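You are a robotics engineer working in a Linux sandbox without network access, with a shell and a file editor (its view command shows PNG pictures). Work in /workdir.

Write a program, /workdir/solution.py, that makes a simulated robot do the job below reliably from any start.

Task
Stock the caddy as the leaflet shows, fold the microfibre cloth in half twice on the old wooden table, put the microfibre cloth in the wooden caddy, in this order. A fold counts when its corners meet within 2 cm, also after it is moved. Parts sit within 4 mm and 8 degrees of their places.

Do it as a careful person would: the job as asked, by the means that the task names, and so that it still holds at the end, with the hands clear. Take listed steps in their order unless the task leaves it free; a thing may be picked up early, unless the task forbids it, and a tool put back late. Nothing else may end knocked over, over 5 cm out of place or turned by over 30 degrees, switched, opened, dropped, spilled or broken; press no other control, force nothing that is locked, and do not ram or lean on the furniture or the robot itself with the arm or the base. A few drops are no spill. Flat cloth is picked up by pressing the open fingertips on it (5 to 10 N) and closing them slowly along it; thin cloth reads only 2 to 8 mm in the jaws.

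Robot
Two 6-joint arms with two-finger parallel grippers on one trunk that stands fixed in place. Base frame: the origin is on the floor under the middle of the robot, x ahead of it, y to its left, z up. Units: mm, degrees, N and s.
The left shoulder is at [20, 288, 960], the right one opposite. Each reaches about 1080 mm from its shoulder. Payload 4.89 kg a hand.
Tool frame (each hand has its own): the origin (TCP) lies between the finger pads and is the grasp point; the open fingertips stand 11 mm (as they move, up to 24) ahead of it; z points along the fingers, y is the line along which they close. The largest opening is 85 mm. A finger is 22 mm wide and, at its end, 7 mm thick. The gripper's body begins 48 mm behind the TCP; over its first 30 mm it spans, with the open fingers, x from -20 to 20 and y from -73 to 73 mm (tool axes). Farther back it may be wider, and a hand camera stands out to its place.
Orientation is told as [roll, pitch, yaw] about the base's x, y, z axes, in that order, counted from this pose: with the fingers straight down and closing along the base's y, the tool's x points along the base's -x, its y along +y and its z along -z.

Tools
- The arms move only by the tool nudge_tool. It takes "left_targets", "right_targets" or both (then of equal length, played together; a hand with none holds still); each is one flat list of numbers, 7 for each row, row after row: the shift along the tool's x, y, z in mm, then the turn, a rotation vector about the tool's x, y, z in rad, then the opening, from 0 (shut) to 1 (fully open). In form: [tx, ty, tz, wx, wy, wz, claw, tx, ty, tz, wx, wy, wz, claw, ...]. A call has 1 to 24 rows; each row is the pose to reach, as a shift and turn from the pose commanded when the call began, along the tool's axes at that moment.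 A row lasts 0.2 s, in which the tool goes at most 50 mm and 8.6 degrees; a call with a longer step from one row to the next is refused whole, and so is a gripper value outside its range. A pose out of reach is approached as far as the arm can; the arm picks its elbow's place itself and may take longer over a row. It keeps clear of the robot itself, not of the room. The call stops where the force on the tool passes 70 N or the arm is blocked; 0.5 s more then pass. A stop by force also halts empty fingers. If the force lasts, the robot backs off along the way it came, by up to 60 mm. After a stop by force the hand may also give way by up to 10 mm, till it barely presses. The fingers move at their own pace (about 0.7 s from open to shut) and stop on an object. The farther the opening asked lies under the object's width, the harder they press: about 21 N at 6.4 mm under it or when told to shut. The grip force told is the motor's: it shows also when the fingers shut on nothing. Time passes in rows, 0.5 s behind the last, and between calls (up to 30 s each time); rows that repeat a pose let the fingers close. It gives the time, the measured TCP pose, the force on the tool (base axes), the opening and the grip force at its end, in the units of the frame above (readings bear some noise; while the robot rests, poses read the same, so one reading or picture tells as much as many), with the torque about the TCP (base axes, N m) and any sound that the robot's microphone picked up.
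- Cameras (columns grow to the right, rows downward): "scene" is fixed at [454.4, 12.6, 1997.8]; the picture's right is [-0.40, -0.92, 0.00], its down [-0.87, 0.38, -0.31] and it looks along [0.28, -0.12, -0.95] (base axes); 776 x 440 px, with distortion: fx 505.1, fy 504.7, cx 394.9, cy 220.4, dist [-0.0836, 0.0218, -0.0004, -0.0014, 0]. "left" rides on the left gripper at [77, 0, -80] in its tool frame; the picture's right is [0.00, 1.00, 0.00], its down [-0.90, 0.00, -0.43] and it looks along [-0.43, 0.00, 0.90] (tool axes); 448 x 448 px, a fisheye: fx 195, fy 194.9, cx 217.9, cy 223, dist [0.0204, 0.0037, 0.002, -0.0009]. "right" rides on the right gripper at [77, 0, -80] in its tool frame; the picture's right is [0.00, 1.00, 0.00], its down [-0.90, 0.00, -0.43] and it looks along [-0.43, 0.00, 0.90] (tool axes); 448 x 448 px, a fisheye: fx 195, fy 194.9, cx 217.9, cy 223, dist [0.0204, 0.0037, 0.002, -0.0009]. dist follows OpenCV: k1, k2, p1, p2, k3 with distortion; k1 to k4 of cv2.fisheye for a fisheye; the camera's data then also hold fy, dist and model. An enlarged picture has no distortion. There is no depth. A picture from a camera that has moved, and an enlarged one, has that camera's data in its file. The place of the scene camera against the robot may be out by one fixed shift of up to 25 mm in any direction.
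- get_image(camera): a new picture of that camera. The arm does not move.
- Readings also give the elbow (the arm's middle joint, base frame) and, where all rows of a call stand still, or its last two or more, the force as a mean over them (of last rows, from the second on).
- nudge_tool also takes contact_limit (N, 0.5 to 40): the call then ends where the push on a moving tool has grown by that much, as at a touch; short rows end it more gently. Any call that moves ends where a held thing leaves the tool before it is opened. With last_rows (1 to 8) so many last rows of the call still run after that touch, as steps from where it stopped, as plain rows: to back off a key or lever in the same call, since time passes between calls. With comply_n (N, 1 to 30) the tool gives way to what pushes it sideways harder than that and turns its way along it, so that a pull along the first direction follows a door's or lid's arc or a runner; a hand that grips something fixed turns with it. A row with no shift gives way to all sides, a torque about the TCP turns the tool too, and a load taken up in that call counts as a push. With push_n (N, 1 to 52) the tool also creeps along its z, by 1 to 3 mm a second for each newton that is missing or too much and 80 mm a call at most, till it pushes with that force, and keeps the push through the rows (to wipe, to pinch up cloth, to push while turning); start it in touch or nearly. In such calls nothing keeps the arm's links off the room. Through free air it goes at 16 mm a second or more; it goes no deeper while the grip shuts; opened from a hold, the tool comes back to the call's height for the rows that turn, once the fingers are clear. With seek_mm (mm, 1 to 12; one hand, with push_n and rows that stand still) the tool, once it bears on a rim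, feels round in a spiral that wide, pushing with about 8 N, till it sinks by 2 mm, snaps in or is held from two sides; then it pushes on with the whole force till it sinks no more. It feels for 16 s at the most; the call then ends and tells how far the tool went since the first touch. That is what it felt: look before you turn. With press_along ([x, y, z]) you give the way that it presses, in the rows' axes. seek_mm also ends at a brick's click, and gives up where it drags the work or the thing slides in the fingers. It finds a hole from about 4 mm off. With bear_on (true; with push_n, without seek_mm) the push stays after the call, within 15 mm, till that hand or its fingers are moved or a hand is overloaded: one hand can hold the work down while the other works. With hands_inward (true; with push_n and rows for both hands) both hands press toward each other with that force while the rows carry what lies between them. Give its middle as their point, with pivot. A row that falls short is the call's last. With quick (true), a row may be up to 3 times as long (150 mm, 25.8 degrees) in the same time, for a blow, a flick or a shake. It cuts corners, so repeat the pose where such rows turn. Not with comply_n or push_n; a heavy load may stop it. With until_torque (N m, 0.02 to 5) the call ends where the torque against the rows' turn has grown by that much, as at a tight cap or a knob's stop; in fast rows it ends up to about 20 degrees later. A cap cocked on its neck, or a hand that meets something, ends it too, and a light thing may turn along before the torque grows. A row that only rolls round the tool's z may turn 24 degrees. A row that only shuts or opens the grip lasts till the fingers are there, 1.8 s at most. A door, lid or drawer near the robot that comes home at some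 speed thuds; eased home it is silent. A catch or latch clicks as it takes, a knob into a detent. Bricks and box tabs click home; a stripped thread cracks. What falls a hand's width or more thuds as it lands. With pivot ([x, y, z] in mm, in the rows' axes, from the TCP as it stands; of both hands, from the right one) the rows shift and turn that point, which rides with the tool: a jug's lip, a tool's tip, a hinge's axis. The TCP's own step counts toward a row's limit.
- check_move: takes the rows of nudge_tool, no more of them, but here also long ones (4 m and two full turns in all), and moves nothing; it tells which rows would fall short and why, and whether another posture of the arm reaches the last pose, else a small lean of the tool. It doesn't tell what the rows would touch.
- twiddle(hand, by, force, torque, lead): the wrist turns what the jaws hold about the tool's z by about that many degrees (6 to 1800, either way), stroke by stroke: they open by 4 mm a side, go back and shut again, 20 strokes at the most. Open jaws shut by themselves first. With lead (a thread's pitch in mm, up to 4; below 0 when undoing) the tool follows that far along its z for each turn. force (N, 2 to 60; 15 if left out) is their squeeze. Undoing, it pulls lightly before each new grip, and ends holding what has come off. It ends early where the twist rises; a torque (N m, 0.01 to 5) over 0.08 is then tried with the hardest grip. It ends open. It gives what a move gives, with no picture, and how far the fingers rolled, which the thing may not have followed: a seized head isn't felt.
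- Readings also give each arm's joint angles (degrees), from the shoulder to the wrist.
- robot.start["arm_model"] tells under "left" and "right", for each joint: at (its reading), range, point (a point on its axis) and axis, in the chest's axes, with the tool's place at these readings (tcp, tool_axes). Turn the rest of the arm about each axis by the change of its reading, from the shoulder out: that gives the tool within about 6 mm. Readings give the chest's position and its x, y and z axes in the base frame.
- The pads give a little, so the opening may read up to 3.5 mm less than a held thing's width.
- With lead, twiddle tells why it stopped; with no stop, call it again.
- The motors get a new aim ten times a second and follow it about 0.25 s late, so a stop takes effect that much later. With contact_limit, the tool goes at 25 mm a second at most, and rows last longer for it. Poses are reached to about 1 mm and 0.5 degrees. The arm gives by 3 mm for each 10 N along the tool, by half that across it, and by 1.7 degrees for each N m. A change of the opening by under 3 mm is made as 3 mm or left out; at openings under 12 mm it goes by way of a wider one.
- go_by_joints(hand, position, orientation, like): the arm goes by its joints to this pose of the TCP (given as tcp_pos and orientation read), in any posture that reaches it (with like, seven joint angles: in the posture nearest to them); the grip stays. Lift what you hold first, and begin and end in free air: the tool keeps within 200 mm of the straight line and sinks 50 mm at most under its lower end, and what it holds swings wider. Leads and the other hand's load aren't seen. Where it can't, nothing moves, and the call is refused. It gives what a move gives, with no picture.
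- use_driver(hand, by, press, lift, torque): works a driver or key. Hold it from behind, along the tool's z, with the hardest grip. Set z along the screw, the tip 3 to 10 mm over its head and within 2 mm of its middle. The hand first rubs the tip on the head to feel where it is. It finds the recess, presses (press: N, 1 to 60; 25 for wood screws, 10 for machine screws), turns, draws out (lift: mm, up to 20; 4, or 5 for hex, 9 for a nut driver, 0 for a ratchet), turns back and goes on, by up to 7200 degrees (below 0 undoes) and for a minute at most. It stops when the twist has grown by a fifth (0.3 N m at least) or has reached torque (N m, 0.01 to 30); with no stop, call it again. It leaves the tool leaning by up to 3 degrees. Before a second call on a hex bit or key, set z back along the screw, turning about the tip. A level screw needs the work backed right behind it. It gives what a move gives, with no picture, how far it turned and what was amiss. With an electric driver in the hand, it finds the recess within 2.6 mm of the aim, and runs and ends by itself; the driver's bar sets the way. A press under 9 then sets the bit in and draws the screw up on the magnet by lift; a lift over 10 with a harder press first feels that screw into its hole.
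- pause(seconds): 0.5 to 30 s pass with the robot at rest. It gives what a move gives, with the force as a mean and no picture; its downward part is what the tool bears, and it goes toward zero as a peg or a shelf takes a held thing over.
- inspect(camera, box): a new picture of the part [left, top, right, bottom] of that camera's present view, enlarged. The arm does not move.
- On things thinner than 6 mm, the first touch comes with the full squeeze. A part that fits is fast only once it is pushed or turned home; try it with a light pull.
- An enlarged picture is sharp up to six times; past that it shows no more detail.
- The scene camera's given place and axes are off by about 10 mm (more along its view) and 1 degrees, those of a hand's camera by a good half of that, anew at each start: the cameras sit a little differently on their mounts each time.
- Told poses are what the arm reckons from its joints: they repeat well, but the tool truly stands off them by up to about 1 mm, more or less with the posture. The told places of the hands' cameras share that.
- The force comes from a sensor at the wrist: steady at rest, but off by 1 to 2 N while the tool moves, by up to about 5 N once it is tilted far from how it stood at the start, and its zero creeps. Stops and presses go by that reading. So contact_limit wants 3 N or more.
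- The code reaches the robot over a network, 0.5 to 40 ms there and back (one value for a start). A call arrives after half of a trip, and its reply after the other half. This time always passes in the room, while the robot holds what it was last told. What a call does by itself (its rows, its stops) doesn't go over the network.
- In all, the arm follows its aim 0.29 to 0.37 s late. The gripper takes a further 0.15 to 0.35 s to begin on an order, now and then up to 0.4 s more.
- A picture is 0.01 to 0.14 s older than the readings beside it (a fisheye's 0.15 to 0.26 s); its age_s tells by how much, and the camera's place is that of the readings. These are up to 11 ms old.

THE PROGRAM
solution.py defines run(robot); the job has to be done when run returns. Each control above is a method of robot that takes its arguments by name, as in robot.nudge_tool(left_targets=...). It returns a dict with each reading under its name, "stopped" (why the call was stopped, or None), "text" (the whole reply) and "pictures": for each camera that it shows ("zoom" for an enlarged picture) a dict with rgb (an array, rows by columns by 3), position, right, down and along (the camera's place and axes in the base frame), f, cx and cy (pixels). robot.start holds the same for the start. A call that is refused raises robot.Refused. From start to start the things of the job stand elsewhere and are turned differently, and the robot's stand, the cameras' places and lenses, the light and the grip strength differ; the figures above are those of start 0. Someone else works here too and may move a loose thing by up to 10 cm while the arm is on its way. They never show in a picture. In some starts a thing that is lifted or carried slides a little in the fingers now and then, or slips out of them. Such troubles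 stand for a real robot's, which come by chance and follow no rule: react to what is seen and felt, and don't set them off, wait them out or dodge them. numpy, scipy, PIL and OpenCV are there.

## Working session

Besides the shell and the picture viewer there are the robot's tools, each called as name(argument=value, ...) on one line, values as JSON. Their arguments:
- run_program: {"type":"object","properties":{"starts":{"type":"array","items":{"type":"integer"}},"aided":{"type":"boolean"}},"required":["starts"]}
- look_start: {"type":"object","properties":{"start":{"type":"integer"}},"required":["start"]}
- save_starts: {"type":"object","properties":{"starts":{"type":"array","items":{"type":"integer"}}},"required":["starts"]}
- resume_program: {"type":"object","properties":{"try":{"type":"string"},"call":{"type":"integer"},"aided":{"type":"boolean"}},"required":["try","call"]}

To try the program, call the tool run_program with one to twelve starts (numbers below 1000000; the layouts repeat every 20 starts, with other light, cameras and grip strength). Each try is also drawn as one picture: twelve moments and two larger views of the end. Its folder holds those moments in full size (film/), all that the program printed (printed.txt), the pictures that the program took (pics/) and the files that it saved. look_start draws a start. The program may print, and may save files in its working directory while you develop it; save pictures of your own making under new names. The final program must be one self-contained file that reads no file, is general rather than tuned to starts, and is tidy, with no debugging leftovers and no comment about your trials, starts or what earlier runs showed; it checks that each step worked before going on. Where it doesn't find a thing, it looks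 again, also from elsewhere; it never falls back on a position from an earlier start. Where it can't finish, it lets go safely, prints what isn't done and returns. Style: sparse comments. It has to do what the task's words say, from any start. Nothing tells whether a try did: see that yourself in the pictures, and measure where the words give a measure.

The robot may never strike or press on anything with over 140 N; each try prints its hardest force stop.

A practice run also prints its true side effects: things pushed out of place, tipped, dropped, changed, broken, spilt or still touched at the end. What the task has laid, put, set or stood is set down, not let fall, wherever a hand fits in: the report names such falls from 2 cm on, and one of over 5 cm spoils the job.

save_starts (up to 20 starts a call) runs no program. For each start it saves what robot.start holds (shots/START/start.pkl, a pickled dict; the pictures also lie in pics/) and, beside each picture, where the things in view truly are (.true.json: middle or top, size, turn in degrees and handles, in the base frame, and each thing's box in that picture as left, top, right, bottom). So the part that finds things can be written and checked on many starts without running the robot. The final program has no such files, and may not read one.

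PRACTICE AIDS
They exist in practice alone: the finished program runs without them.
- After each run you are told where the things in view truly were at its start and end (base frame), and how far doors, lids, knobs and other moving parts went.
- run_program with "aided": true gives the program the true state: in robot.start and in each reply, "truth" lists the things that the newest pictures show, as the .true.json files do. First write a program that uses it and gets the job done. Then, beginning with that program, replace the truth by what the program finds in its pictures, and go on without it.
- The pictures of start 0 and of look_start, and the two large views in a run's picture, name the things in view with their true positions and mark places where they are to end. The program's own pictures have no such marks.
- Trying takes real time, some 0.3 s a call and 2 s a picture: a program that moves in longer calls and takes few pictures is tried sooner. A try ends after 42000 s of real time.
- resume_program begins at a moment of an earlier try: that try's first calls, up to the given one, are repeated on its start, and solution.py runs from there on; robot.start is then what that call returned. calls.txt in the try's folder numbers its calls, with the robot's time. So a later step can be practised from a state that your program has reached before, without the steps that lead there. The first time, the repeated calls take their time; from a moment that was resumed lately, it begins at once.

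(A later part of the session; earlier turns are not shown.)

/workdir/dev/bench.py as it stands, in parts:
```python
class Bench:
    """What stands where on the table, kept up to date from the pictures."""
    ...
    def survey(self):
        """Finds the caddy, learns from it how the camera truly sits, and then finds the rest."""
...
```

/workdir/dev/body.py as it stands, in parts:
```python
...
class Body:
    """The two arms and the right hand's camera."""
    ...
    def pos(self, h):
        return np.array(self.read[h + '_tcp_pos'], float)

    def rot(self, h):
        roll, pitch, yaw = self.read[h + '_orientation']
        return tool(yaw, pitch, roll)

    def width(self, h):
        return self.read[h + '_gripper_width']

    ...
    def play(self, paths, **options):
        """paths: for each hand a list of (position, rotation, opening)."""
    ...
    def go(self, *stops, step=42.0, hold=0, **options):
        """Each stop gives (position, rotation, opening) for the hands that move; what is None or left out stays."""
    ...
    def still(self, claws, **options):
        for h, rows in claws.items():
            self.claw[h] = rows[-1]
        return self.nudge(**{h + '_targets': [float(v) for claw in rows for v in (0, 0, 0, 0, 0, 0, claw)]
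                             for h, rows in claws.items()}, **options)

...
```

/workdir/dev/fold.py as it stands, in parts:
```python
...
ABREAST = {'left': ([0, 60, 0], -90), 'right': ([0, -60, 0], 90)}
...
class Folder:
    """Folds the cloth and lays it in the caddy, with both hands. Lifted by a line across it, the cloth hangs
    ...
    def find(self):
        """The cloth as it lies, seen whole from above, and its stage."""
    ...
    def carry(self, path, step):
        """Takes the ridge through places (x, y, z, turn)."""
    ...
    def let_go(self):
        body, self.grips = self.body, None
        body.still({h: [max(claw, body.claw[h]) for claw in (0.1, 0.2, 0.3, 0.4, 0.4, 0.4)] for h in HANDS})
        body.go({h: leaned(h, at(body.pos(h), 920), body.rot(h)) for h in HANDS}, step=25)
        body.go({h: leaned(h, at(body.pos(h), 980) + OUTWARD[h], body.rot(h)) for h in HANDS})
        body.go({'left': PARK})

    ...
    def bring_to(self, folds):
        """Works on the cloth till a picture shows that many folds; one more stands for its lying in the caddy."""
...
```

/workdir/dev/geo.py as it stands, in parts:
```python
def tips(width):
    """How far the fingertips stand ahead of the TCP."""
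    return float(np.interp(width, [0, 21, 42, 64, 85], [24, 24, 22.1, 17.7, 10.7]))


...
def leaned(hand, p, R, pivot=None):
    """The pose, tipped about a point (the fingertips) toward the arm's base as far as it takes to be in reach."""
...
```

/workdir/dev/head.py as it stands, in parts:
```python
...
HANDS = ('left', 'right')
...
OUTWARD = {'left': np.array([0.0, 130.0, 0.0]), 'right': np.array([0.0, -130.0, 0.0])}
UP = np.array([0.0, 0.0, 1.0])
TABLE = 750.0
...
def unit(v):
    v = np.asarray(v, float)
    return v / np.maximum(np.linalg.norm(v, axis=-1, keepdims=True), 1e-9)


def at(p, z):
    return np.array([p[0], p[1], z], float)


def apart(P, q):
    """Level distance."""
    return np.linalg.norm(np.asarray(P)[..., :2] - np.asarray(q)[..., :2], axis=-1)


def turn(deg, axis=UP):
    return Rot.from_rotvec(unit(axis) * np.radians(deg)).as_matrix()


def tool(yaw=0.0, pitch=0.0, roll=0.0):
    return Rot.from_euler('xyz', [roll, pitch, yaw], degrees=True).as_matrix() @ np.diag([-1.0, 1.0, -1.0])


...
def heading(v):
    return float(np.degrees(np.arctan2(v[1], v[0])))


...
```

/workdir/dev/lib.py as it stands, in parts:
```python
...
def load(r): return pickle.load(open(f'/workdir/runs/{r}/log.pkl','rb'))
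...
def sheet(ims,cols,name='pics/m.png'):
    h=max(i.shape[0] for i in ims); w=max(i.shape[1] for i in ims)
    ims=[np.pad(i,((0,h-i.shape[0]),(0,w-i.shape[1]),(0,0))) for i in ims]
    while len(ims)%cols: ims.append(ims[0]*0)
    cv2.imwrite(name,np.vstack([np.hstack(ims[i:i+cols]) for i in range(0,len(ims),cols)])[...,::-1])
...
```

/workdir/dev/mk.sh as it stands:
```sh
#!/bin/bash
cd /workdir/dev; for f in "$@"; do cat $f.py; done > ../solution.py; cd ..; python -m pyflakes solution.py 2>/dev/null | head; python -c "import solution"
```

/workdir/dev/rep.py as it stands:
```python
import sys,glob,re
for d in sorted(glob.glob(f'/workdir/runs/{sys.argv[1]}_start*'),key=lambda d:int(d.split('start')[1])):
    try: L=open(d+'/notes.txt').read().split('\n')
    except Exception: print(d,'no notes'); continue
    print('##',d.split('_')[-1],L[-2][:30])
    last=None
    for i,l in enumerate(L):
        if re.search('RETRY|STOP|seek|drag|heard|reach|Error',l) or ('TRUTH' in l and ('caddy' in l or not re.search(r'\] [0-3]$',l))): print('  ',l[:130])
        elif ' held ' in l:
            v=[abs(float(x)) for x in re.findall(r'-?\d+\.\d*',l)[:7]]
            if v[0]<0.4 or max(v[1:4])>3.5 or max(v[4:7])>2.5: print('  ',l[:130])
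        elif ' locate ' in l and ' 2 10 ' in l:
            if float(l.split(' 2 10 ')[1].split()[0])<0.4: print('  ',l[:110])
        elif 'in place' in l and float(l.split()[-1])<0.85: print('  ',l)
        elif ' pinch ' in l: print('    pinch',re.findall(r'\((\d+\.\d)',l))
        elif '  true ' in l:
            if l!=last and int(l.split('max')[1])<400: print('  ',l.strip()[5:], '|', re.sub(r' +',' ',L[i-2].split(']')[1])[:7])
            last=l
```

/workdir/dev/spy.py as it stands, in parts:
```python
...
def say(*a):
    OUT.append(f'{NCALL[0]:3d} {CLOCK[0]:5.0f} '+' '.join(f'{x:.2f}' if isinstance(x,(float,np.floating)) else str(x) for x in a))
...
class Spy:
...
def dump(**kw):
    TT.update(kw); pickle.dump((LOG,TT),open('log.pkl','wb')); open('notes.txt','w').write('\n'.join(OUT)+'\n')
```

run_program(starts=[100,102,103,108,112,115,117,118], aided=true)

```text
start 100: the program ran to its end; ended at 437 s after 195 calls; force stops 0; side effects: none; picture: runs/021_start100/film.png
truly, at the start (base frame, mm): wooden caddy middle [730.0, -178.0, 765.0], turned -90.0 degrees; orange screw jar middle [574.0, -337.0, 780.0], turned 13.0 degrees; green grease tub middle [591.0, -418.0, 776.0], turned -176.0 degrees; blue cleaner can middle [662.0, -322.0, 806.0], turned -71.0 degrees; yellow oil bottle middle [955.0, -360.0, 801.0], turned -166.0 degrees; small black torch middle [817.0, -436.0, 809.0], turned 41.0 degrees; red round brush middle [727.0, -393.0, 803.0], turned -77.0 degrees; microfibre cloth middle [700.0, 125.0, 753.0], its own corners [[553.0, 310.0, 754.0], [519.0, -11.0, 753.0], [839.0, -53.0, 754.0], [874.0, 269.0, 753.0]], 100% lying open; old wooden table top [890.0, 150.0, 750.0], turned -90.0 degrees; wooden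 caddy top [676.0, -178.0, 756.0], turned -90.0 degrees
truly, at the end (base frame, mm): wooden caddy middle [731.0, -174.0, 765.0], turned -91.0 degrees; orange screw jar middle [849.0, -235.0, 786.0], turned 12.0 degrees; green grease tub middle [854.0, -119.0, 782.0], turned -177.0 degrees; blue cleaner can middle [807.0, -176.0, 812.0], turned -79.0 degrees; yellow oil bottle middle [798.0, -252.0, 807.0], turned -180.0 degrees; small black torch middle [869.0, -176.0, 815.0], turned 45.0 degrees; red round brush middle [802.0, -100.0, 809.0], turned -52.0 degrees; microfibre cloth middle [668.0, -170.0, 768.0], its own corners [[581.0, -246.0, 768.0], [591.0, -245.0, 777.0], [593.0, -252.0, 759.0], [587.0, -244.0, 764.0]], 27% lying open; old wooden table top [890.0, 150.0, 750.0], turned -90.0 degrees; wooden caddy top [677.0, -173.0, 756.0], turned -91.0 degrees; vice jaw middle [490.0, 630.0, 820.0], slid to 0.0 (shut 0.0, open 80.0); vice screw bar middle [415.0, 630.0, 796.0], turned to 0.0 degrees (shut 0.0, open 200.0)
truly, parts that move: vice jaw slides from 0 (shut) to 80 (open) mm: 0 at the start, 0 to 0 on the way, 0 at the end; vice screw bar turns from 0 (shut) to 200 (open) degrees: 0 at the start, 0 to 0 on the way, 0 at the end
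Done: the caddy is stocked, and the cloth lies in it, folded twice.
593,-252,759 587,-244,764 581,-246,768 591,-245,777 max13

start 102: the program ran to its end; ended at 449 s after 194 calls; force stops 0; side effects: none; picture: runs/021_start102/film.png
truly, at the start (base frame, mm): wooden caddy middle [631.0, -246.0, 765.0], turned -91.0 degrees; orange screw jar middle [488.0, -463.0, 780.0], turned 3.0 degrees; green grease tub middle [612.0, -403.0, 776.0], turned -89.0 degrees; blue cleaner can middle [855.0, -442.0, 806.0], turned 109.0 degrees; yellow oil bottle middle [487.0, -387.0, 801.0], turned 18.0 degrees; small black torch middle [702.0, -410.0, 809.0], turned 39.0 degrees; red round brush middle [553.0, -384.0, 803.0], turned -89.0 degrees; microfibre cloth middle [661.0, 97.0, 753.0], its own corners [[479.0, 249.0, 754.0], [510.0, -73.0, 753.0], [832.0, -49.0, 754.0], [801.0, 273.0, 753.0]], 100% lying open; old wooden table top [840.0, 100.0, 750.0], turned -90.0 degrees; wooden caddy top [576.0, -245.0, 756.0], turned -91.0 degrees
truly, at the end (base frame, mm): wooden caddy middle [633.0, -245.0, 765.0], turned -93.0 degrees; orange screw jar middle [750.0, -308.0, 786.0], turned -6.0 degrees; green grease tub middle [758.0, -193.0, 782.0], turned -92.0 degrees; blue cleaner can middle [709.0, -250.0, 812.0], turned 106.0 degrees; yellow oil bottle middle [698.0, -325.0, 807.0], turned -89.0 degrees; small black torch middle [770.0, -251.0, 815.0], turned 38.0 degrees; red round brush middle [706.0, -173.0, 809.0], turned -170.0 degrees; microfibre cloth middle [573.0, -236.0, 768.0], its own corners [[486.0, -313.0, 768.0], [495.0, -315.0, 776.0], [492.0, -310.0, 759.0], [488.0, -303.0, 764.0]], 26% lying open; old wooden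 table top [840.0, 100.0, 750.0], turned -90.0 degrees; wooden caddy top [579.0, -242.0, 756.0], turned -93.0 degrees; vice jaw middle [440.0, 580.0, 820.0], slid to 0.0 (shut 0.0, open 80.0); vice screw bar middle [365.0, 580.0, 796.0], turned to 0.0 degrees (shut 0.0, open 200.0); leaflet middle [1005.0, -156.0, 883.0], turned -101.0 degrees
truly, parts that move: vice jaw slides from 0 (shut) to 80 (open) mm: 0 at the start, 0 to 0 on the way, 0 at the end; vice screw bar turns from 0 (shut) to 200 (open) degrees: 0 at the start, 0 to 0 on the way, 0 at the end
Done: the caddy is stocked, and the cloth lies in it, folded twice.
492,-310,759 488,-303,764 486,-313,768 495,-315,776 max13

start 103: the program ran to its end; ended at 472 s after 193 calls; force stops 0; side effects: none; picture: runs/021_start103/film.png
truly, at the start (base frame, mm): wooden caddy middle [668.0, -184.0, 765.0], turned -92.0 degrees; orange screw jar middle [842.0, -378.0, 780.0], turned -126.0 degrees; green grease tub middle [531.0, -407.0, 776.0], turned -71.0 degrees; blue cleaner can middle [654.0, -363.0, 806.0], turned -85.0 degrees; yellow oil bottle middle [725.0, -339.0, 801.0], turned 103.0 degrees; small black torch middle [462.0, -405.0, 809.0], turned -10.0 degrees; red round brush middle [686.0, -415.0, 803.0], turned -128.0 degrees; microfibre cloth middle [697.0, 112.0, 753.0], its own corners [[503.0, 248.0, 754.0], [561.0, -70.0, 753.0], [879.0, -19.0, 754.0], [822.0, 299.0, 753.0]], 100% lying open; old wooden table top [840.0, 150.0, 750.0], turned -90.0 degrees; wooden caddy top [614.0, -181.0, 756.0], turned -92.0 degrees
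truly, at the end (base frame, mm): wooden caddy middle [668.0, -189.0, 765.0], turned -94.0 degrees; orange screw jar middle [784.0, -254.0, 786.0], turned -128.0 degrees; green grease tub middle [794.0, -139.0, 782.0], turned -73.0 degrees; blue cleaner can middle [745.0, -194.0, 812.0], turned -86.0 degrees; yellow oil bottle middle [731.0, -269.0, 807.0], turned 21.0 degrees; small black torch middle [807.0, -198.0, 815.0], turned -10.0 degrees; red round brush middle [742.0, -118.0, 809.0], turned 149.0 degrees; microfibre cloth middle [608.0, -179.0, 768.0], its own corners [[524.0, -253.0, 768.0], [534.0, -255.0, 777.0], [514.0, -245.0, 759.0], [531.0, -253.0, 764.0]], 26% lying open; old wooden table top [840.0, 150.0, 750.0], turned -90.0 degrees; wooden caddy top [614.0, -185.0, 756.0], turned -94.0 degrees; vice jaw middle [440.0, 630.0, 820.0], slid to 0.0 (shut 0.0, open 80.0); vice screw bar middle [365.0, 630.0, 796.0], turned to 0.0 degrees (shut 0.0, open 200.0); leaflet middle [1000.0, 0.0, 883.0], turned -100.0 degrees; tumbler middle [750.0, 500.0, 796.0], turned -90.0 degrees
truly, parts that move: vice jaw slides from 0 (shut) to 80 (open) mm: 0 at the start, 0 to 0 on the way, 0 at the end; vice screw bar turns from 0 (shut) to 200 (open) degrees: 0 at the start, 0 to 0 on the way, 0 at the end
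Done: the caddy is stocked, and the cloth lies in it, folded twice.
514,-245,759 531,-253,764 524,-253,768 534,-255,777 max22

start 108: the program ran to its end; ended at 453 s after 186 calls; force stops 0; side effects: none; picture: runs/021_start108/film.png
truly, at the start (base frame, mm): wooden caddy middle [687.0, -43.0, 765.0], turned -90.0 degrees; orange screw jar middle [584.0, -208.0, 780.0], turned 5.0 degrees; green grease tub middle [775.0, -261.0, 776.0], turned -66.0 degrees; blue cleaner can middle [899.0, -132.0, 806.0], turned -12.0 degrees; yellow oil bottle middle [995.0, -226.0, 801.0], turned -85.0 degrees; small black torch middle [900.0, -206.0, 809.0], turned -12.0 degrees; red round brush middle [700.0, -234.0, 803.0], turned -113.0 degrees; microfibre cloth middle [721.0, 296.0, 753.0], its own corners [[572.0, 480.0, 754.0], [540.0, 158.0, 753.0], [860.0, 119.0, 754.0], [893.0, 441.0, 753.0]], 100% lying open; old wooden table top [890.0, 300.0, 750.0], turned -90.0 degrees; wooden caddy top [633.0, -42.0, 756.0], turned -90.0 degrees
truly, at the end (base frame, mm): wooden caddy middle [696.0, -38.0, 765.0], turned -95.0 degrees; orange screw jar middle [812.0, -105.0, 786.0], turned 1.0 degrees; green grease tub middle [822.0, 10.0, 782.0], turned -64.0 degrees; blue cleaner can middle [772.0, -43.0, 812.0], turned -13.0 degrees; yellow oil bottle middle [759.0, -120.0, 807.0], turned -131.0 degrees; small black torch middle [833.0, -48.0, 815.0], turned -12.0 degrees; red round brush middle [772.0, 31.0, 809.0], turned -172.0 degrees; microfibre cloth middle [639.0, -31.0, 768.0], its own corners [[549.0, -104.0, 766.0], [560.0, -103.0, 776.0], [543.0, -83.0, 759.0], [558.0, -103.0, 762.0]], 26% lying open; old wooden table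 top [890.0, 300.0, 750.0], turned -90.0 degrees; wooden caddy top [642.0, -33.0, 756.0], turned -95.0 degrees; vice jaw middle [490.0, 780.0, 820.0], slid to 0.0 (shut 0.0, open 80.0); vice screw bar middle [415.0, 780.0, 796.0], turned to 0.0 degrees (shut 0.0, open 200.0); leaflet middle [1077.0, 83.0, 883.0], turned -81.0 degrees
truly, parts that move: vice jaw slides from 0 (shut) to 80 (open) mm: 0 at the start, 0 to 0 on the way, 0 at the end; vice screw bar turns from 0 (shut) to 200 (open) degrees: 0 at the start, 0 to 0 on the way, 0 at the end
Done: the caddy is stocked, and the cloth lies in it, folded twice.
543,-83,759 558,-103,762 549,-104,766 560,-103,776 max26

start 112: the program ran to its end; ended at 406 s after 185 calls; force stops 0; side effects: none; picture: runs/021_start112/film.png
truly, at the start (base frame, mm): wooden caddy middle [648.0, -145.0, 765.0], turned -90.0 degrees; orange screw jar middle [537.0, -318.0, 780.0], turned -95.0 degrees; green grease tub middle [591.0, -390.0, 776.0], turned 84.0 degrees; blue cleaner can middle [769.0, -321.0, 806.0], turned -95.0 degrees; yellow oil bottle middle [852.0, -385.0, 801.0], turned 54.0 degrees; small black torch middle [916.0, -261.0, 809.0], turned 33.0 degrees; red round brush middle [648.0, -358.0, 803.0], turned -96.0 degrees; microfibre cloth middle [662.0, 219.0, 753.0], its own corners [[458.0, 340.0, 754.0], [541.0, 27.0, 753.0], [854.0, 103.0, 754.0], [772.0, 416.0, 753.0]], 100% lying open; old wooden table top [840.0, 200.0, 750.0], turned -90.0 degrees; wooden caddy top [594.0, -145.0, 756.0], turned -90.0 degrees; leaflet middle [995.0, 37.0, 883.0], turned -85.0 degrees
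truly, at the end (base frame, mm): wooden caddy middle [648.0, -145.0, 765.0], turned -90.0 degrees; orange screw jar middle [767.0, -203.0, 786.0], turned -95.0 degrees; green grease tub middle [770.0, -87.0, 782.0], turned 85.0 degrees; blue cleaner can middle [724.0, -146.0, 812.0], turned -97.0 degrees; yellow oil bottle middle [717.0, -222.0, 807.0], turned 92.0 degrees; small black torch middle [785.0, -144.0, 815.0], turned 25.0 degrees; red round brush middle [716.0, -69.0, 809.0], turned -164.0 degrees; microfibre cloth middle [585.0, -144.0, 768.0], its own corners [[504.0, -224.0, 769.0], [513.0, -219.0, 777.0], [510.0, -227.0, 759.0], [509.0, -224.0, 764.0]], 27% lying open; old wooden table top [840.0, 200.0, 750.0], turned -90.0 degrees; wooden caddy top [594.0, -145.0, 756.0], turned -90.0 degrees; vice jaw middle [440.0, 680.0, 820.0], slid to 0.0 (shut 0.0, open 80.0); vice screw bar middle [365.0, 680.0, 796.0], turned to 0.0 degrees (shut 0.0, open 200.0); leaflet middle [995.0, 37.0, 883.0], turned -85.0 degrees; tumbler middle [750.0, 550.0, 796.0], turned -90.0 degrees
truly, parts that move: vice jaw slides from 0 (shut) to 80 (open) mm: 0 at the start, 0 to 0 on the way, 0 at the end; vice screw bar turns from 0 (shut) to 200 (open) degrees: 0 at the start, 0 to 0 on the way, 0 at the end
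Done: the caddy is stocked, and the cloth lies in it, folded twice.
510,-227,759 509,-224,764 504,-224,769 513,-219,777 max10

start 115: the program ran to its end; ended at 425 s after 187 calls; force stops 0; side effects: none; picture: runs/021_start115/film.png
truly, at the start (base frame, mm): wooden caddy middle [641.0, -94.0, 765.0], turned -90.0 degrees; orange screw jar middle [717.0, -315.0, 780.0], turned -166.0 degrees; green grease tub middle [551.0, -256.0, 776.0], turned -145.0 degrees; blue cleaner can middle [724.0, -241.0, 806.0], turned -87.0 degrees; yellow oil bottle middle [836.0, -147.0, 801.0], turned -111.0 degrees; small black torch middle [908.0, -272.0, 809.0], turned 143.0 degrees; red round brush middle [641.0, -284.0, 803.0], turned -82.0 degrees; microfibre cloth middle [658.0, 258.0, 753.0], its own corners [[447.0, 364.0, 754.0], [550.0, 58.0, 753.0], [858.0, 155.0, 754.0], [755.0, 462.0, 753.0]], 100% lying open; old wooden table top [840.0, 250.0, 750.0], turned -90.0 degrees; wooden caddy top [587.0, -94.0, 756.0], turned -90.0 degrees
truly, at the end (base frame, mm): wooden caddy middle [643.0, -98.0, 765.0], turned -91.0 degrees; orange screw jar middle [762.0, -158.0, 786.0], turned -145.0 degrees; green grease tub middle [765.0, -42.0, 782.0], turned -146.0 degrees; blue cleaner can middle [719.0, -100.0, 812.0], turned -89.0 degrees; yellow oil bottle middle [710.0, -176.0, 807.0], turned 137.0 degrees; small black torch middle [781.0, -101.0, 815.0], turned 143.0 degrees; red round brush middle [713.0, -25.0, 809.0], turned -165.0 degrees; microfibre cloth middle [584.0, -96.0, 768.0], its own corners [[504.0, -178.0, 768.0], [519.0, -177.0, 776.0], [491.0, -158.0, 759.0], [509.0, -179.0, 762.0]], 27% lying open; old wooden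 table top [840.0, 250.0, 750.0], turned -90.0 degrees; wooden caddy top [589.0, -97.0, 756.0], turned -91.0 degrees; vice jaw middle [440.0, 730.0, 820.0], slid to 0.0 (shut 0.0, open 80.0); vice screw bar middle [365.0, 730.0, 796.0], turned to 0.0 degrees (shut 0.0, open 200.0)
truly, parts that move: vice jaw slides from 0 (shut) to 80 (open) mm: 0 at the start, 0 to 0 on the way, 0 at the end; vice screw bar turns from 0 (shut) to 200 (open) degrees: 0 at the start, 0 to 0 on the way, 0 at the end
Done: the caddy is stocked, and the cloth lies in it, folded twice.
491,-158,759 509,-179,762 504,-178,768 519,-177,776 max33

start 117: the program ran to its end; ended at 448 s after 194 calls; force stops 0; side effects: none; picture: runs/021_start117/film.png
truly, at the start (base frame, mm): wooden caddy middle [696.0, -102.0, 765.0], turned -90.0 degrees; orange screw jar middle [554.0, -321.0, 780.0], turned 178.0 degrees; green grease tub middle [634.0, -286.0, 776.0], turned -100.0 degrees; blue cleaner can middle [1018.0, -168.0, 806.0], turned 13.0 degrees; yellow oil bottle middle [787.0, -295.0, 801.0], turned 60.0 degrees; small black torch middle [860.0, -284.0, 809.0], turned -162.0 degrees; red round brush middle [735.0, -269.0, 803.0], turned -85.0 degrees; microfibre cloth middle [752.0, 223.0, 753.0], its own corners [[584.0, 390.0, 754.0], [587.0, 66.0, 753.0], [910.0, 63.0, 753.0], [907.0, 386.0, 753.0]], 100% lying open; old wooden table top [890.0, 250.0, 750.0], turned -90.0 degrees; wooden caddy top [641.0, -102.0, 756.0], turned -90.0 degrees
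truly, at the end (base frame, mm): wooden caddy middle [696.0, -106.0, 765.0], turned -91.0 degrees; orange screw jar middle [816.0, -167.0, 786.0], turned 177.0 degrees; green grease tub middle [820.0, -50.0, 782.0], turned -101.0 degrees; blue cleaner can middle [773.0, -109.0, 812.0], turned 28.0 degrees; yellow oil bottle middle [763.0, -185.0, 807.0], turned 89.0 degrees; small black torch middle [833.0, -109.0, 815.0], turned -162.0 degrees; red round brush middle [768.0, -32.0, 809.0], turned -167.0 degrees; microfibre cloth middle [632.0, -106.0, 768.0], its own corners [[548.0, -187.0, 768.0], [560.0, -185.0, 777.0], [558.0, -186.0, 759.0], [556.0, -183.0, 764.0]], 26% lying open; old wooden table top [890.0, 250.0, 750.0], turned -90.0 degrees; wooden caddy top [642.0, -105.0, 756.0], turned -91.0 degrees; vice jaw middle [490.0, 730.0, 820.0], slid to 0.0 (shut 0.0, open 80.0); vice screw bar middle [415.0, 730.0, 796.0], turned to 0.0 degrees (shut 0.0, open 200.0); leaflet middle [1023.0, 98.0, 883.0], turned -93.0 degrees
truly, parts that move: vice jaw slides from 0 (shut) to 80 (open) mm: 0 at the start, 0 to 0 on the way, 0 at the end; vice screw bar turns from 0 (shut) to 200 (open) degrees: 0 at the start, 0 to 0 on the way, 0 at the end
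Done: the caddy is stocked, and the cloth lies in it, folded twice.
558,-186,759 556,-183,764 548,-187,768 560,-185,777 max12

start 118: the program ran to its end; ended at 450 s after 197 calls; force stops 0; side effects: none; picture: runs/021_start118/film.png
truly, at the start (base frame, mm): wooden caddy middle [766.0, -142.0, 765.0], turned -88.0 degrees; orange screw jar middle [538.0, -321.0, 780.0], turned -173.0 degrees; green grease tub middle [761.0, -297.0, 776.0], turned 175.0 degrees; blue cleaner can middle [684.0, -302.0, 806.0], turned -44.0 degrees; yellow oil bottle middle [833.0, -322.0, 801.0], turned 116.0 degrees; small black torch middle [552.0, -220.0, 809.0], turned 62.0 degrees; red round brush middle [649.0, -360.0, 803.0], turned -91.0 degrees; microfibre cloth middle [731.0, 149.0, 753.0], its own corners [[551.0, 303.0, 754.0], [577.0, -19.0, 753.0], [900.0, 0.0, 754.0], [874.0, 323.0, 753.0]], 100% lying open; old wooden table top [890.0, 200.0, 750.0], turned -90.0 degrees; wooden caddy top [711.0, -144.0, 756.0], turned -88.0 degrees
truly, at the end (base frame, mm): wooden caddy middle [766.0, -142.0, 765.0], turned -88.0 degrees; orange screw jar middle [887.0, -196.0, 786.0], turned -172.0 degrees; green grease tub middle [886.0, -81.0, 782.0], turned 123.0 degrees; blue cleaner can middle [842.0, -140.0, 812.0], turned -44.0 degrees; yellow oil bottle middle [838.0, -216.0, 807.0], turned 68.0 degrees; small black torch middle [905.0, -137.0, 815.0], turned 60.0 degrees; red round brush middle [832.0, -63.0, 809.0], turned 20.0 degrees; microfibre cloth middle [707.0, -142.0, 768.0], its own corners [[629.0, -227.0, 767.0], [641.0, -225.0, 777.0], [620.0, -212.0, 759.0], [639.0, -228.0, 763.0]], 27% lying open; old wooden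 table top [890.0, 200.0, 750.0], turned -90.0 degrees; wooden caddy top [711.0, -144.0, 756.0], turned -88.0 degrees; vice jaw middle [490.0, 680.0, 820.0], slid to 0.0 (shut 0.0, open 80.0); vice screw bar middle [415.0, 680.0, 796.0], turned to 0.0 degrees (shut 0.0, open 200.0); leaflet middle [1091.0, 32.0, 883.0], turned -97.0 degrees
truly, parts that move: vice jaw slides from 0 (shut) to 80 (open) mm: 0 at the start, 0 to 0 on the way, 0 at the end; vice screw bar turns from 0 (shut) to 200 (open) degrees: 0 at the start, 0 to 0 on the way, 0 at the end
Done: the caddy is stocked, and the cloth lies in it, folded twice.
620,-212,759 639,-228,763 629,-227,767 641,-225,777 max24
```

```bash
cd /workdir; python dev/rep.py 021
```

```text
## start100 195   437 cpu 39.31
   107   251 seek [ 4.4 -1.9 -1.9] [-1.6, 6.7, 6.1]
   120   275 held 0.77 [ 0.9 -0.1 27.4] [-2.5  0.   0.1] [ 754.1 -290.   826.7] tilt 1.80 err [ 2.1  1.  -2.3] 1
    pinch ['7.1', '8.7']
   537,110,753 857,111,753 542,116,759 862,110,760 max325 |  -0.23 
    pinch ['9.2', '9.7']
   558,108,753 550,115,757 543,111,761 550,114,770 max15 |  -0.41 
    pinch ['11.5', '12.4']
   593,-252,759 587,-244,764 581,-246,768 591,-245,777 max13 |  -1.68 
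## start102 194   449 cpu 42.29
   127   297 seek [ 5.5 -2.2 -1.2] [1.8, 6.8, 7.5]
   133   307 locate oil bottle 2 10 0.39 [ 698.2 -324.6  807. ] tilt 0.00 err [0.2 0.4 0. ] 0
    pinch ['4.8', '7.6']
   490,107,753 811,112,753 496,109,759 815,109,760 max325 |  0.09 [
    pinch ['11.6', '10.0']
   505,112,753 497,120,757 492,112,761 500,110,770 max13 |  -3.18 
    pinch ['16.0', '12.8']
   492,-310,759 488,-303,764 486,-313,768 495,-315,776 max13 |  -4.65 
## start103 193   472 cpu 49.49
    79   209    TRUTH moved wooden caddy [668.0, -184.0, 765.0] [668.0, -189.0, 765.0] 0
    79   209 seek [-1.6 -5.6  0.2] [7.4, 0.0, 7.3]
   104   269    STOP stopped in row 2 (right hand): it sank and bears again, or is held from two sides; the commanded pose is now t [
   104   269 seek [ 2.7 -0.4 -0.2] [0.2, -0.7, 0.9]
    pinch ['6.5', '6.8']
   482,112,753 803,104,754 492,114,760 812,111,760 max330 |  -0.74 
    pinch ['8.4', '8.4']
   504,109,753 497,115,757 489,114,761 499,113,771 max15 |  -2.65 
    pinch ['12.0', '10.0']
   514,-245,759 531,-253,764 524,-253,768 534,-255,777 max22 |  -5.87 
## start108 186   453 cpu 35.59
    49   131    TRUTH moved wooden caddy [687.0, -43.0, 765.0] [690.0, -36.0, 765.0] 0
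    49   131 seek [ 5.6 -2.  -0.6] [-0.1, 6.4, 7.5]
    85   228    TRUTH moved wooden caddy [690.0, -36.0, 765.0] [696.0, -38.0, 765.0] 0
    85   228 seek [ 5.8 -1.8  0.1] [0.2, 8.8, 8.4]
    pinch ['8.4', '8.9']
   534,153,753 855,151,754 543,159,759 864,161,760 max330 |  0.58 [
    pinch ['9.1', '8.9']
   549,164,753 544,160,758 536,160,761 545,164,770 max13 |  -1.94 
    pinch ['15.6', '11.3']
   543,-83,759 558,-103,762 549,-104,766 560,-103,776 max26 |  -7.85 
## start112 185   406 cpu 33.67
    63   144 held 0.84 [ 1.4  0.1 20.9] [-0.3  0.2  0. ] [ 724.7 -144.9  835.5] tilt 0.10 err [0.7 1.1 0.5] 1
    pinch ['7.2', '8.5']
   488,105,753 809,110,753 494,112,759 814,112,760 max326 |  0.60 [
    pinch ['9.5', '9.5']
   509,109,753 501,114,757 494,109,761 502,113,770 max15 |  -1.12 
   166   374    STOP stopped in row 11 (left hand): the held thing left the tool; the commanded pose is now the measured one [639.6, 
    pinch ['13.1', '12.8']
   510,-227,759 509,-224,764 504,-224,769 513,-219,777 max10 |  0.58 [
## start115 187   425 cpu 43.07
    81   202    TRUTH moved wooden caddy [641.0, -94.0, 765.0] [643.0, -98.0, 765.0] 0
    81   202 seek [-2.  -5.1  0.1] [7.4, -2.0, 9.2]
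    pinch ['7.9', '7.7']
   486,110,753 806,102,754 496,114,759 816,116,760 max330 |  -0.44 
    pinch ['8.8', '8.8']
   499,118,753 497,111,758 492,110,763 503,113,771 max11 |  -1.56 
    pinch ['13.6', '11.2']
   491,-158,759 509,-179,762 504,-178,768 519,-177,776 max33 |  -0.65 
## start117 194   448 cpu 49.54
    89   222 seek [-1.  -5.5  0.2] [6.7, 0.3, 9.2]
    pinch ['7.2', '8.1']
   535,107,753 856,107,753 543,112,759 864,112,760 max329 |  0.11 [
    pinch ['8.5', '8.5']
   558,114,753 551,119,757 542,112,761 552,115,770 max16 |  -1.99 
    pinch ['10.4', '12.0']
   558,-186,759 556,-183,764 548,-187,768 560,-185,777 max12 |  -0.37 
## start118 197   450 cpu 40.94
    50   120 held 0.87 [-0.6  0.4  4.9] [ 0. -0.  0.] [887.4 -79.5 822.1] tilt 0.40 err [0.4 0.5 1.1] 0
    84   185 held 0.74 [ 0.8 -0.5 20. ] [ 0. -0.  0.] [ 837.9 -215.9  831.4] tilt 0.00 err [-0.1 -0.9  0.4] 1
   105   230 held 0.54 [ 4.  -0.5  0.1] [-2.5 -0.  -0.5] [ 905.1 -136.   858.4] tilt 1.70 err [1.1 1.  0.4] 0
   108   241    STOP stopped in row 2 (right hand): it sank and bears again, or is held from two sides; the commanded pose is now t [
   108   241 seek [0.5 2.5 0.9] [-0.2, -0.1, 0.7]
    pinch ['8.7', '7.6']
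   533,109,753 854,104,754 543,113,759 863,114,760 max330 |  0.08 [
    pinch ['8.7', '9.1']
   563,110,753 557,110,758 548,110,761 557,112,770 max15 |  -1.04 
    pinch ['13.7', '12.9']
   620,-212,759 639,-228,763 629,-227,767 641,-225,777 max24 |  1.67 [
```

```bash
cd /workdir && python - <<'E'
import os; os.environ['PARTS']='head geo see'
exec(open('/workdir/dev/lib.py').read())
ims=[]
for s in (115,108,112,118):
    L,T=load(f'021_start{s}')
    print(s)
    for e in L[-7:]:
        t=[t for t in e['truth'] or [] if 'cloth' in t['name']]
        if t:
            c=np.array(t[0]['own_corners']); print('  ',e['n'],e['p'].round(),' '.join('%d,%d,%d'%tuple(q) for q in c[[2,3,0,1]]))
    if s in (115,108): ims+=[e['pic']['rgb'][40:400,44:404] for e in (L[-6],L[-3],L[-2],L[-1])]
sheet(ims,4,'/workdir/pics/m.png')
E
for s in 100 102 103 108 115 117; do grep -B6 seek runs/021_start$s/notes.txt | grep -E "caddy [01]|held|reference|lower" | cut -c1-125 | tail -4; echo; done
```

```text
115
   163 [ 648.  180. 1087.] 499,118,753 497,111,758 492,110,763 503,113,771
   168 [635. 125. 794.] 499,118,753 497,111,758 492,110,763 503,113,771
   173 [ 415. -155.  976.] 411,-145,800 410,-168,822 398,-166,823 392,-168,846
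   176 [ 466. -156.  830.] 437,-147,667 423,-169,690 415,-167,692 407,-168,715
   178 [ 529. -158.  822.] 417,-154,724 426,-175,748 420,-174,753 430,-173,768
   181 [ 631. -160.  798.] 493,-157,759 512,-178,763 507,-177,768 520,-174,776
   187 [ 665.  -97. 1084.] 491,-158,759 509,-179,762 504,-178,768 519,-177,776
108
   162 [ 673.  202. 1088.] 549,164,753 544,160,758 536,160,761 545,164,770
   167 [680. 174. 795.] 549,164,753 544,160,758 536,160,761 545,164,770
   172 [460. -79. 976.] 463,-66,805 455,-89,826 446,-87,824 433,-88,845
   175 [510. -84. 830.] 486,-71,668 472,-93,690 467,-91,689 455,-92,710
   177 [579. -89. 822.] 464,-78,735 478,-99,752 470,-97,753 477,-96,768
   180 [680. -98. 798.] 549,-85,759 565,-105,762 556,-106,766 567,-104,776
   186 [ 719.  -33. 1084.] 543,-83,759 558,-103,762 549,-104,766 560,-103,776
112
   160 [ 647.  178. 1086.] 509,109,753 501,114,757 494,109,761 502,113,770
   165 [639. 126. 796.] 509,109,753 501,114,757 494,109,761 502,113,770
   171 [ 417. -205.  975.] 424,-220,820 413,-219,822 399,-217,822 387,-218,844
   174 [ 466. -204.  830.] 440,-222,686 425,-219,688 419,-218,690 407,-218,711
   176 [ 536. -205.  823.] 430,-227,748 429,-224,754 424,-223,758 431,-220,769
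   179 [ 637. -205.  798.] 518,-228,759 517,-225,764 512,-224,769 522,-220,777
   185 [ 668. -145. 1084.] 510,-227,759 509,-224,764 504,-224,769 513,-219,777
118
   173 [ 681.  163. 1088.] 563,110,753 557,110,758 548,110,761 557,112,770
   178 [695. 127. 796.] 563,110,753 557,110,758 548,110,761 557,112,770
   183 [ 468. -213.  975.] 464,-208,802 462,-227,824 456,-223,819 444,-227,841
   186 [ 518. -210.  830.] 492,-212,671 474,-229,694 468,-225,691 456,-228,713
   188 [ 657. -206.  822.] 536,-213,753 555,-229,757 545,-227,760 554,-227,771
   191 [ 759. -204.  799.] 623,-211,759 642,-227,763 633,-225,768 644,-224,777
   197 [ 789. -146. 1084.] 620,-212,759 639,-228,763 629,-227,767 641,-225,777
101   220 held 0.79 [-0.3  0.3  0.2] [-0.1 -0.1  0. ] [ 913.9 -298.5  828.2] tilt 0.30 err [ 0.9  0.5 -0.8] 0
103   229 caddy 0.92 [ 730.4 -177.7   -0.4  779.3] err [ 0.4  0.3 -0.4]
104   229 held 0.78 [-0.3  0.9  0.4] [-0.2 -0.3  0. ] [ 868.4 -178.7  859. ] tilt 0.20 err [ 1.4  0.3 -0. ] 0
106   232 lower 22.70 [0.2, -0.4, -1.2]

121   266 held 0.70 [ 0.1 -1.7  0.3] [-0.2  0.6  0. ] [ 599.4 -271.5  828.8] tilt 0.20 err [-0.6  1.5 -0.2] 1
123   275 caddy 0.83 [ 629.5 -245.1   -1.   779.5] err [-1.5  0.9  0. ]
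124   275 held 0.80 [ 0.4 -2.3 -0.4] [-0.1  0.4  0. ] [ 700.4 -169.6  853.7] tilt 0.20 err [-0.6  1.4 -0.3] 1
126   279 lower 22.10 [0.0, 0.0, -0.3]

100   259 caddy 0.80 [ 667.9 -188.8   -4.   780. ] err [-0.1  0.2  0. ]
101   259 held 0.80 [-0.   0.  -0.1] [-0. -0. -0.] [ 806.2 -196.9  858.9] tilt 0.30 err [ 1.2  0.1 -0.1] 0
103   263 lower 23.70 [0.2, -0.4, 0.4]
104   269    STOP stopped in row 2 (right hand): it sank and bears again, or is held from two sides; the commanded pose is no

 48   112 lower 22.40 [-0.2, 0.2, -1.0]
 81   206 caddy 0.80 [690.3 -37.5  -4.3 780.4] err [ 0.3 -1.5 -0.3]
 82   206 held 0.75 [-0.5 -0.7  0.1] [ 0.5 -0.  -0.3] [ 752.5 -118.3  851.1] tilt 0.50 err [0.5 0.7 0.1] 1
 84   210 lower 22.30 [0.5, 1.1, -0.4]

 77   179 caddy 0.74 [641.5 -95.1   0.4 778.4] err [ 0.5 -1.1  0.4]
 78   179 held 0.72 [-0.3 -2.2 -0.1] [-0.1 -0.   0. ] [ 710.  -170.9  850.8] tilt 0.20 err [-0.  -0.9 -0.2] 0
 80   183 lower 22.20 [0.2, -0.6, -0.3]

 83   195 held 0.80 [-0.  -0.7 -0.4] [ 0. -0. -0.] [ 765.8 -176.7  850.6] tilt 0.40 err [ 1.8  0.3 -0.4] 0
 85   198 caddy 0.70 [ 695.7 -102.    -0.1  779.4] err [-0.3  0.  -0.1]
 86   198 held 0.80 [-0.4 -0.7  0.1] [ 0. -0. -0.] [ 765.8 -176.8  880.5] tilt 0.40 err [1.8 0.2 0.5] 0
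 88   204 lower 21.70 [1.0, 0.2, -0.4]
```

View /workdir/pics/m.png

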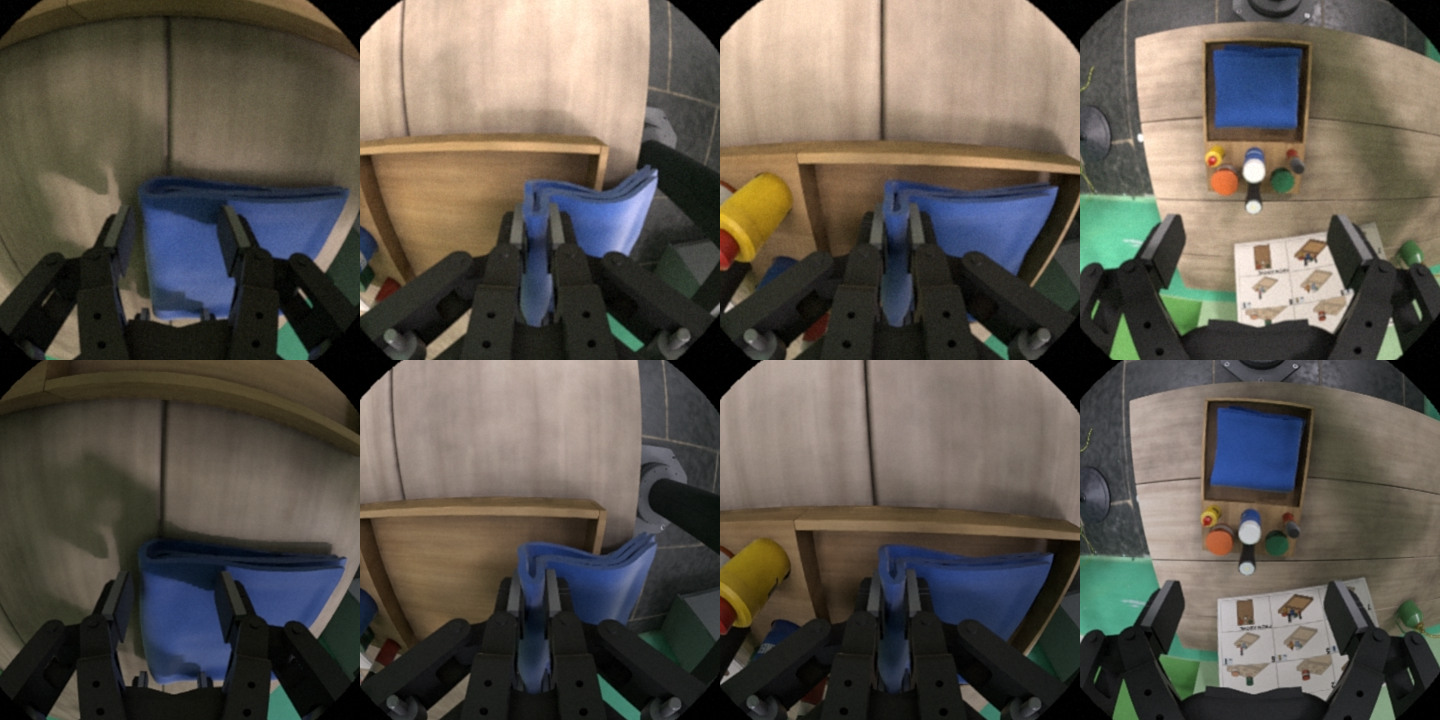

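```bash
cd /workdir && cat > dev/t_fold.py <<'E'
import os,glob; os.environ['PARTS']='head geo see items scene'
exec(open('/workdir/dev/lib.py').read())
def cl(e):
    t=[t for t in e['truth'] or [] if 'cloth' in t['name']]
    return np.array(t[0]['own_corners']) if t else None
for r in sys.argv[1:]:
  for d in sorted(glob.glob(f'/workdir/runs/{r}_start*')):
    L,T=load(d.split('/')[-1]); P=[e for e in L if e['left'][0][2]<800 and 35<e['w']<60]
    if len(P)<3: continue
    out=[d.split('start')[1]]
    e=P[0]; c=cl(e); fl=0
    nl,nr,fr,fl=c; u=unit(at(fr+fl-nr-nl,0)); v=np.cross(UP,u); M=c.mean(0)
    out+=['f1 off far %.1f near %.1f'%((e['left'][0]-M)@v,(e['p']-M)@v)]
    c=cl(P[1]); out+=['-> far',(c[2]-c[3])[:2],'near',(c[1]-c[0])[:2]]
    M=c.mean(0); u=unit(at(c[2]+c[3]-c[0]-c[1],0)); v=np.cross(UP,u)
    out+=['f2 off L %.1f R %.1f lat %.0f'%((P[1]['left'][0]-M)@u,(P[1]['p']-M)@u,(P[1]['p']-M)@v)]
    c=cl(P[2])[[2,3,0,1]]; out+=[' '.join('%d,%d'%tuple(q[:2]) for q in c-c[1])]
    out+=['| f3 %.0f %.0f lat %.0f'%(P[2]['left'][0][0]-c[:,0].mean(),P[2]['p'][0]-c[:,0].mean(),P[2]['p'][1]-c[:,1].mean())]
    c=cl(L[-1])[[2,3,0,1]]; out+=[' '.join('%d,%d'%tuple(q[:2]) for q in c-c[1])]
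    print(*out)
E
python dev/t_fold.py 020 021 | sed 's/\.\]/]/g; s/\. / /g'; python -c "import mujoco" 2>&1 | tail -1
```

```text
14 f1 off far -3.9 near -6.3 -> far [7 1] near [7 4] f2 off L -4.6 R -6.8 lat 19 4,-5 0,0 -4,-9 6,-8 | f3 137 136 lat 14 2,-3 0,0 -2,-8 8,-7
19 f1 off far -5.1 near -6.5 -> far [8 6] near [8 4] f2 off L -6.7 R -7.7 lat 19 4,3 0,0 -3,-5 8,-4 | f3 140 140 lat 10 2,2 0,0 -1,-7 9,-8
100 f1 off far -5.3 near -7.1 -> far [ 5 -1] near [5 6] f2 off L -2.1 R -1.9 lat 16 8,-7 0,0 -7,-4 0,-1 | f3 136 139 lat 16 6,-8 0,0 -6,-2 4,-1
102 f1 off far -3.5 near -4.8 -> far [ 4 -3] near [6 2] f2 off L -1.7 R -4.0 lat 18 8,-8 0,0 -5,-8 3,-10 | f3 135 136 lat 11 4,-7 0,0 -2,-10 7,-12
103 f1 off far -5.6 near -7.9 -> far [9 7] near [10  2] f2 off L -2.9 R -2.5 lat 19 7,-6 0,0 -8,-1 2,-2 | f3 136 137 lat 11 -17,8 0,0 -7,0 3,-2
108 f1 off far -7.1 near -6.9 -> far [ 8 10] near [9 6] f2 off L -5.0 R -2.8 lat 17 5,4 0,0 -8,0 1,4 | f3 134 137 lat 12 -15,20 0,0 -9,-1 2,0
112 f1 off far -5.3 near -7.6 -> far [5 2] near [6 7] f2 off L -2.1 R -1.5 lat 16 8,-5 0,0 -7,-5 1,-1 | f3 135 138 lat 15 1,-3 0,0 -5,0 4,5
115 f1 off far -8.2 near -8.6 -> far [10 14] near [10  4] f2 off L -5.8 R -6.0 lat 16 2,7 0,0 -5,-1 6,2 | f3 136 138 lat 12 -18,21 0,0 -5,1 10,2
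117 f1 off far -5.4 near -7.6 -> far [8 5] near [8 5] f2 off L -1.8 R -1.4 lat 18 7,-5 0,0 -9,-7 1,-4 | f3 142 139 lat 11 2,-3 0,0 -8,-4 4,-2
118 f1 off far -6.7 near -7.5 -> far [ 9 10] near [10  4] f2 off L -2.3 R -1.2 lat 19 6,0 0,0 -9,0 0,2 | f3 136 138 lat 16 -19,16 0,0 -10,1 2,3
```

```bash
cd /workdir && cat > dev/e13.py <<'E'
TUNE=dict(d1=3.7,r1=0.5,d2=5,r2=-0.4,d3=22,r4=1.5,s=-12)
VAR=[(.6,3,0,0),(.6,3,0,1),(.6,3,12,1),(.5,3,14,1),(.6,3,12,0),(.42,3,20,1)]
ORDER={(730,-178):0,(631,-246):1,(668,-184):2,(690,-135):3,(678,-143):4,(722,-184):5,(632,-157):6,(647,-142):7,(634,-137):8,(648,-145):9,(654,-130):10,(641,-94):11}
def own(body):
    for cam in ('right','left','scene'):
        t=[t for t in body.robot.get_image(camera=cam)['truth'] if 'cloth' in t['name']]
        if t: return np.array(t[0]['own_corners'])[[2,3,0,1]]
def rel(c,k): return ' '.join('%d,%d'%tuple(q[k]) for q in c-c[1])
def mx(c): return int(np.linalg.norm((c[:,None]-c[None])[...,:2],axis=2).max())
def spine(f,cloth,v):
    body=f.body; op,gap,tilt,anchor=v; w=85*op
    _,nr,fr,fl=cloth.corners; yaw=heading(fl-fr)-90
    S=turn(yaw)@turn(tilt,[0,1,0]); d=S[:,0]
    near=at((fl+fr)/2+turn(yaw)@[gap-w*np.cos(np.radians(tilt)),0,0],TABLE+25)
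    p=near+d*w/2+tips(w)*S[:,2]
    poses={h:(p+S@o,S@tool(t)) for h,(o,t) in ABREAST.items()}
    for h in ('right','left'):
        q,R=poses[h]; body.go({h:(*leaned(h,at(q,960)+OUTWARD[h],R),op)})
    body.go({h:leaned(h,at(q,880),R) for h,(q,R) in poses.items()},{h:(q+30*UP,R) for h,(q,R) in poses.items()})
    body.go(poses,step=12); f.grips=ABREAST
    claws=[op]*3+list(np.linspace(op,0,12))+[0]*5
    st=body.play({h:[(body.pos(h)-anchor*d*(w-max(85*c,13))/2,body.rot(h),c) for c in claws] for h in HANDS},push_n=7)
    for _ in range(3):
        if st: st=body.still({h:list(np.arange(min(map(body.width,HANDS))/85,0,-op/11))+[0]*5 for h in HANDS},push_n=7)
    return p,yaw
def run(robot):
    robot=Spy(robot); bench=Bench(Body(robot)); body=bench.body
    try:
        bench.survey(); f=Folder(bench); f.bring_to(2)
        k=min(ORDER.items(),key=lambda i:apart(i[0],bench.caddy.top))[1]
        cloth=f.seen[0]; c0=own(body)
        for j in range(4):
            i=(k+j*(1+4*(k//6)))%6
            p,yaw=spine(f,cloth,VAR[i]); w=[round(body.width(h)) for h in HANDS]; c1=own(body)
            x,y=bench.edge,p[1]
            f.carry([(p[0]-60,y,945,yaw),(x-24,y,945,0)],20); c2=own(body)
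            f.carry([(x-24,y,850,0),(x+31,y,805,0),(x+71,y,797,0),(x+201,y,792,0)],18); f.near-=[60,0,0]
            f.let_go(); cloth,_=f.find(); c3=own(body)
            say('TRIAL',i,j,k,w,'drawn',(c1-c0)[:,0].astype(int),'hang',(c2[1,2]-c2[:,2]).astype(int),'|',rel(c0,slice(2)),'>',rel(c3,slice(2)),'max',mx(c0),mx(c3)); c0=c3
    except Exception: say(traceback.format_exc()); print(traceback.format_exc()[-200:])
    dump(fix=body.fix,pose=bench.caddy.pose)
E
dev/mk.sh head geo see items scene body bench stock fold spy e13
```

```text
(no output)
```

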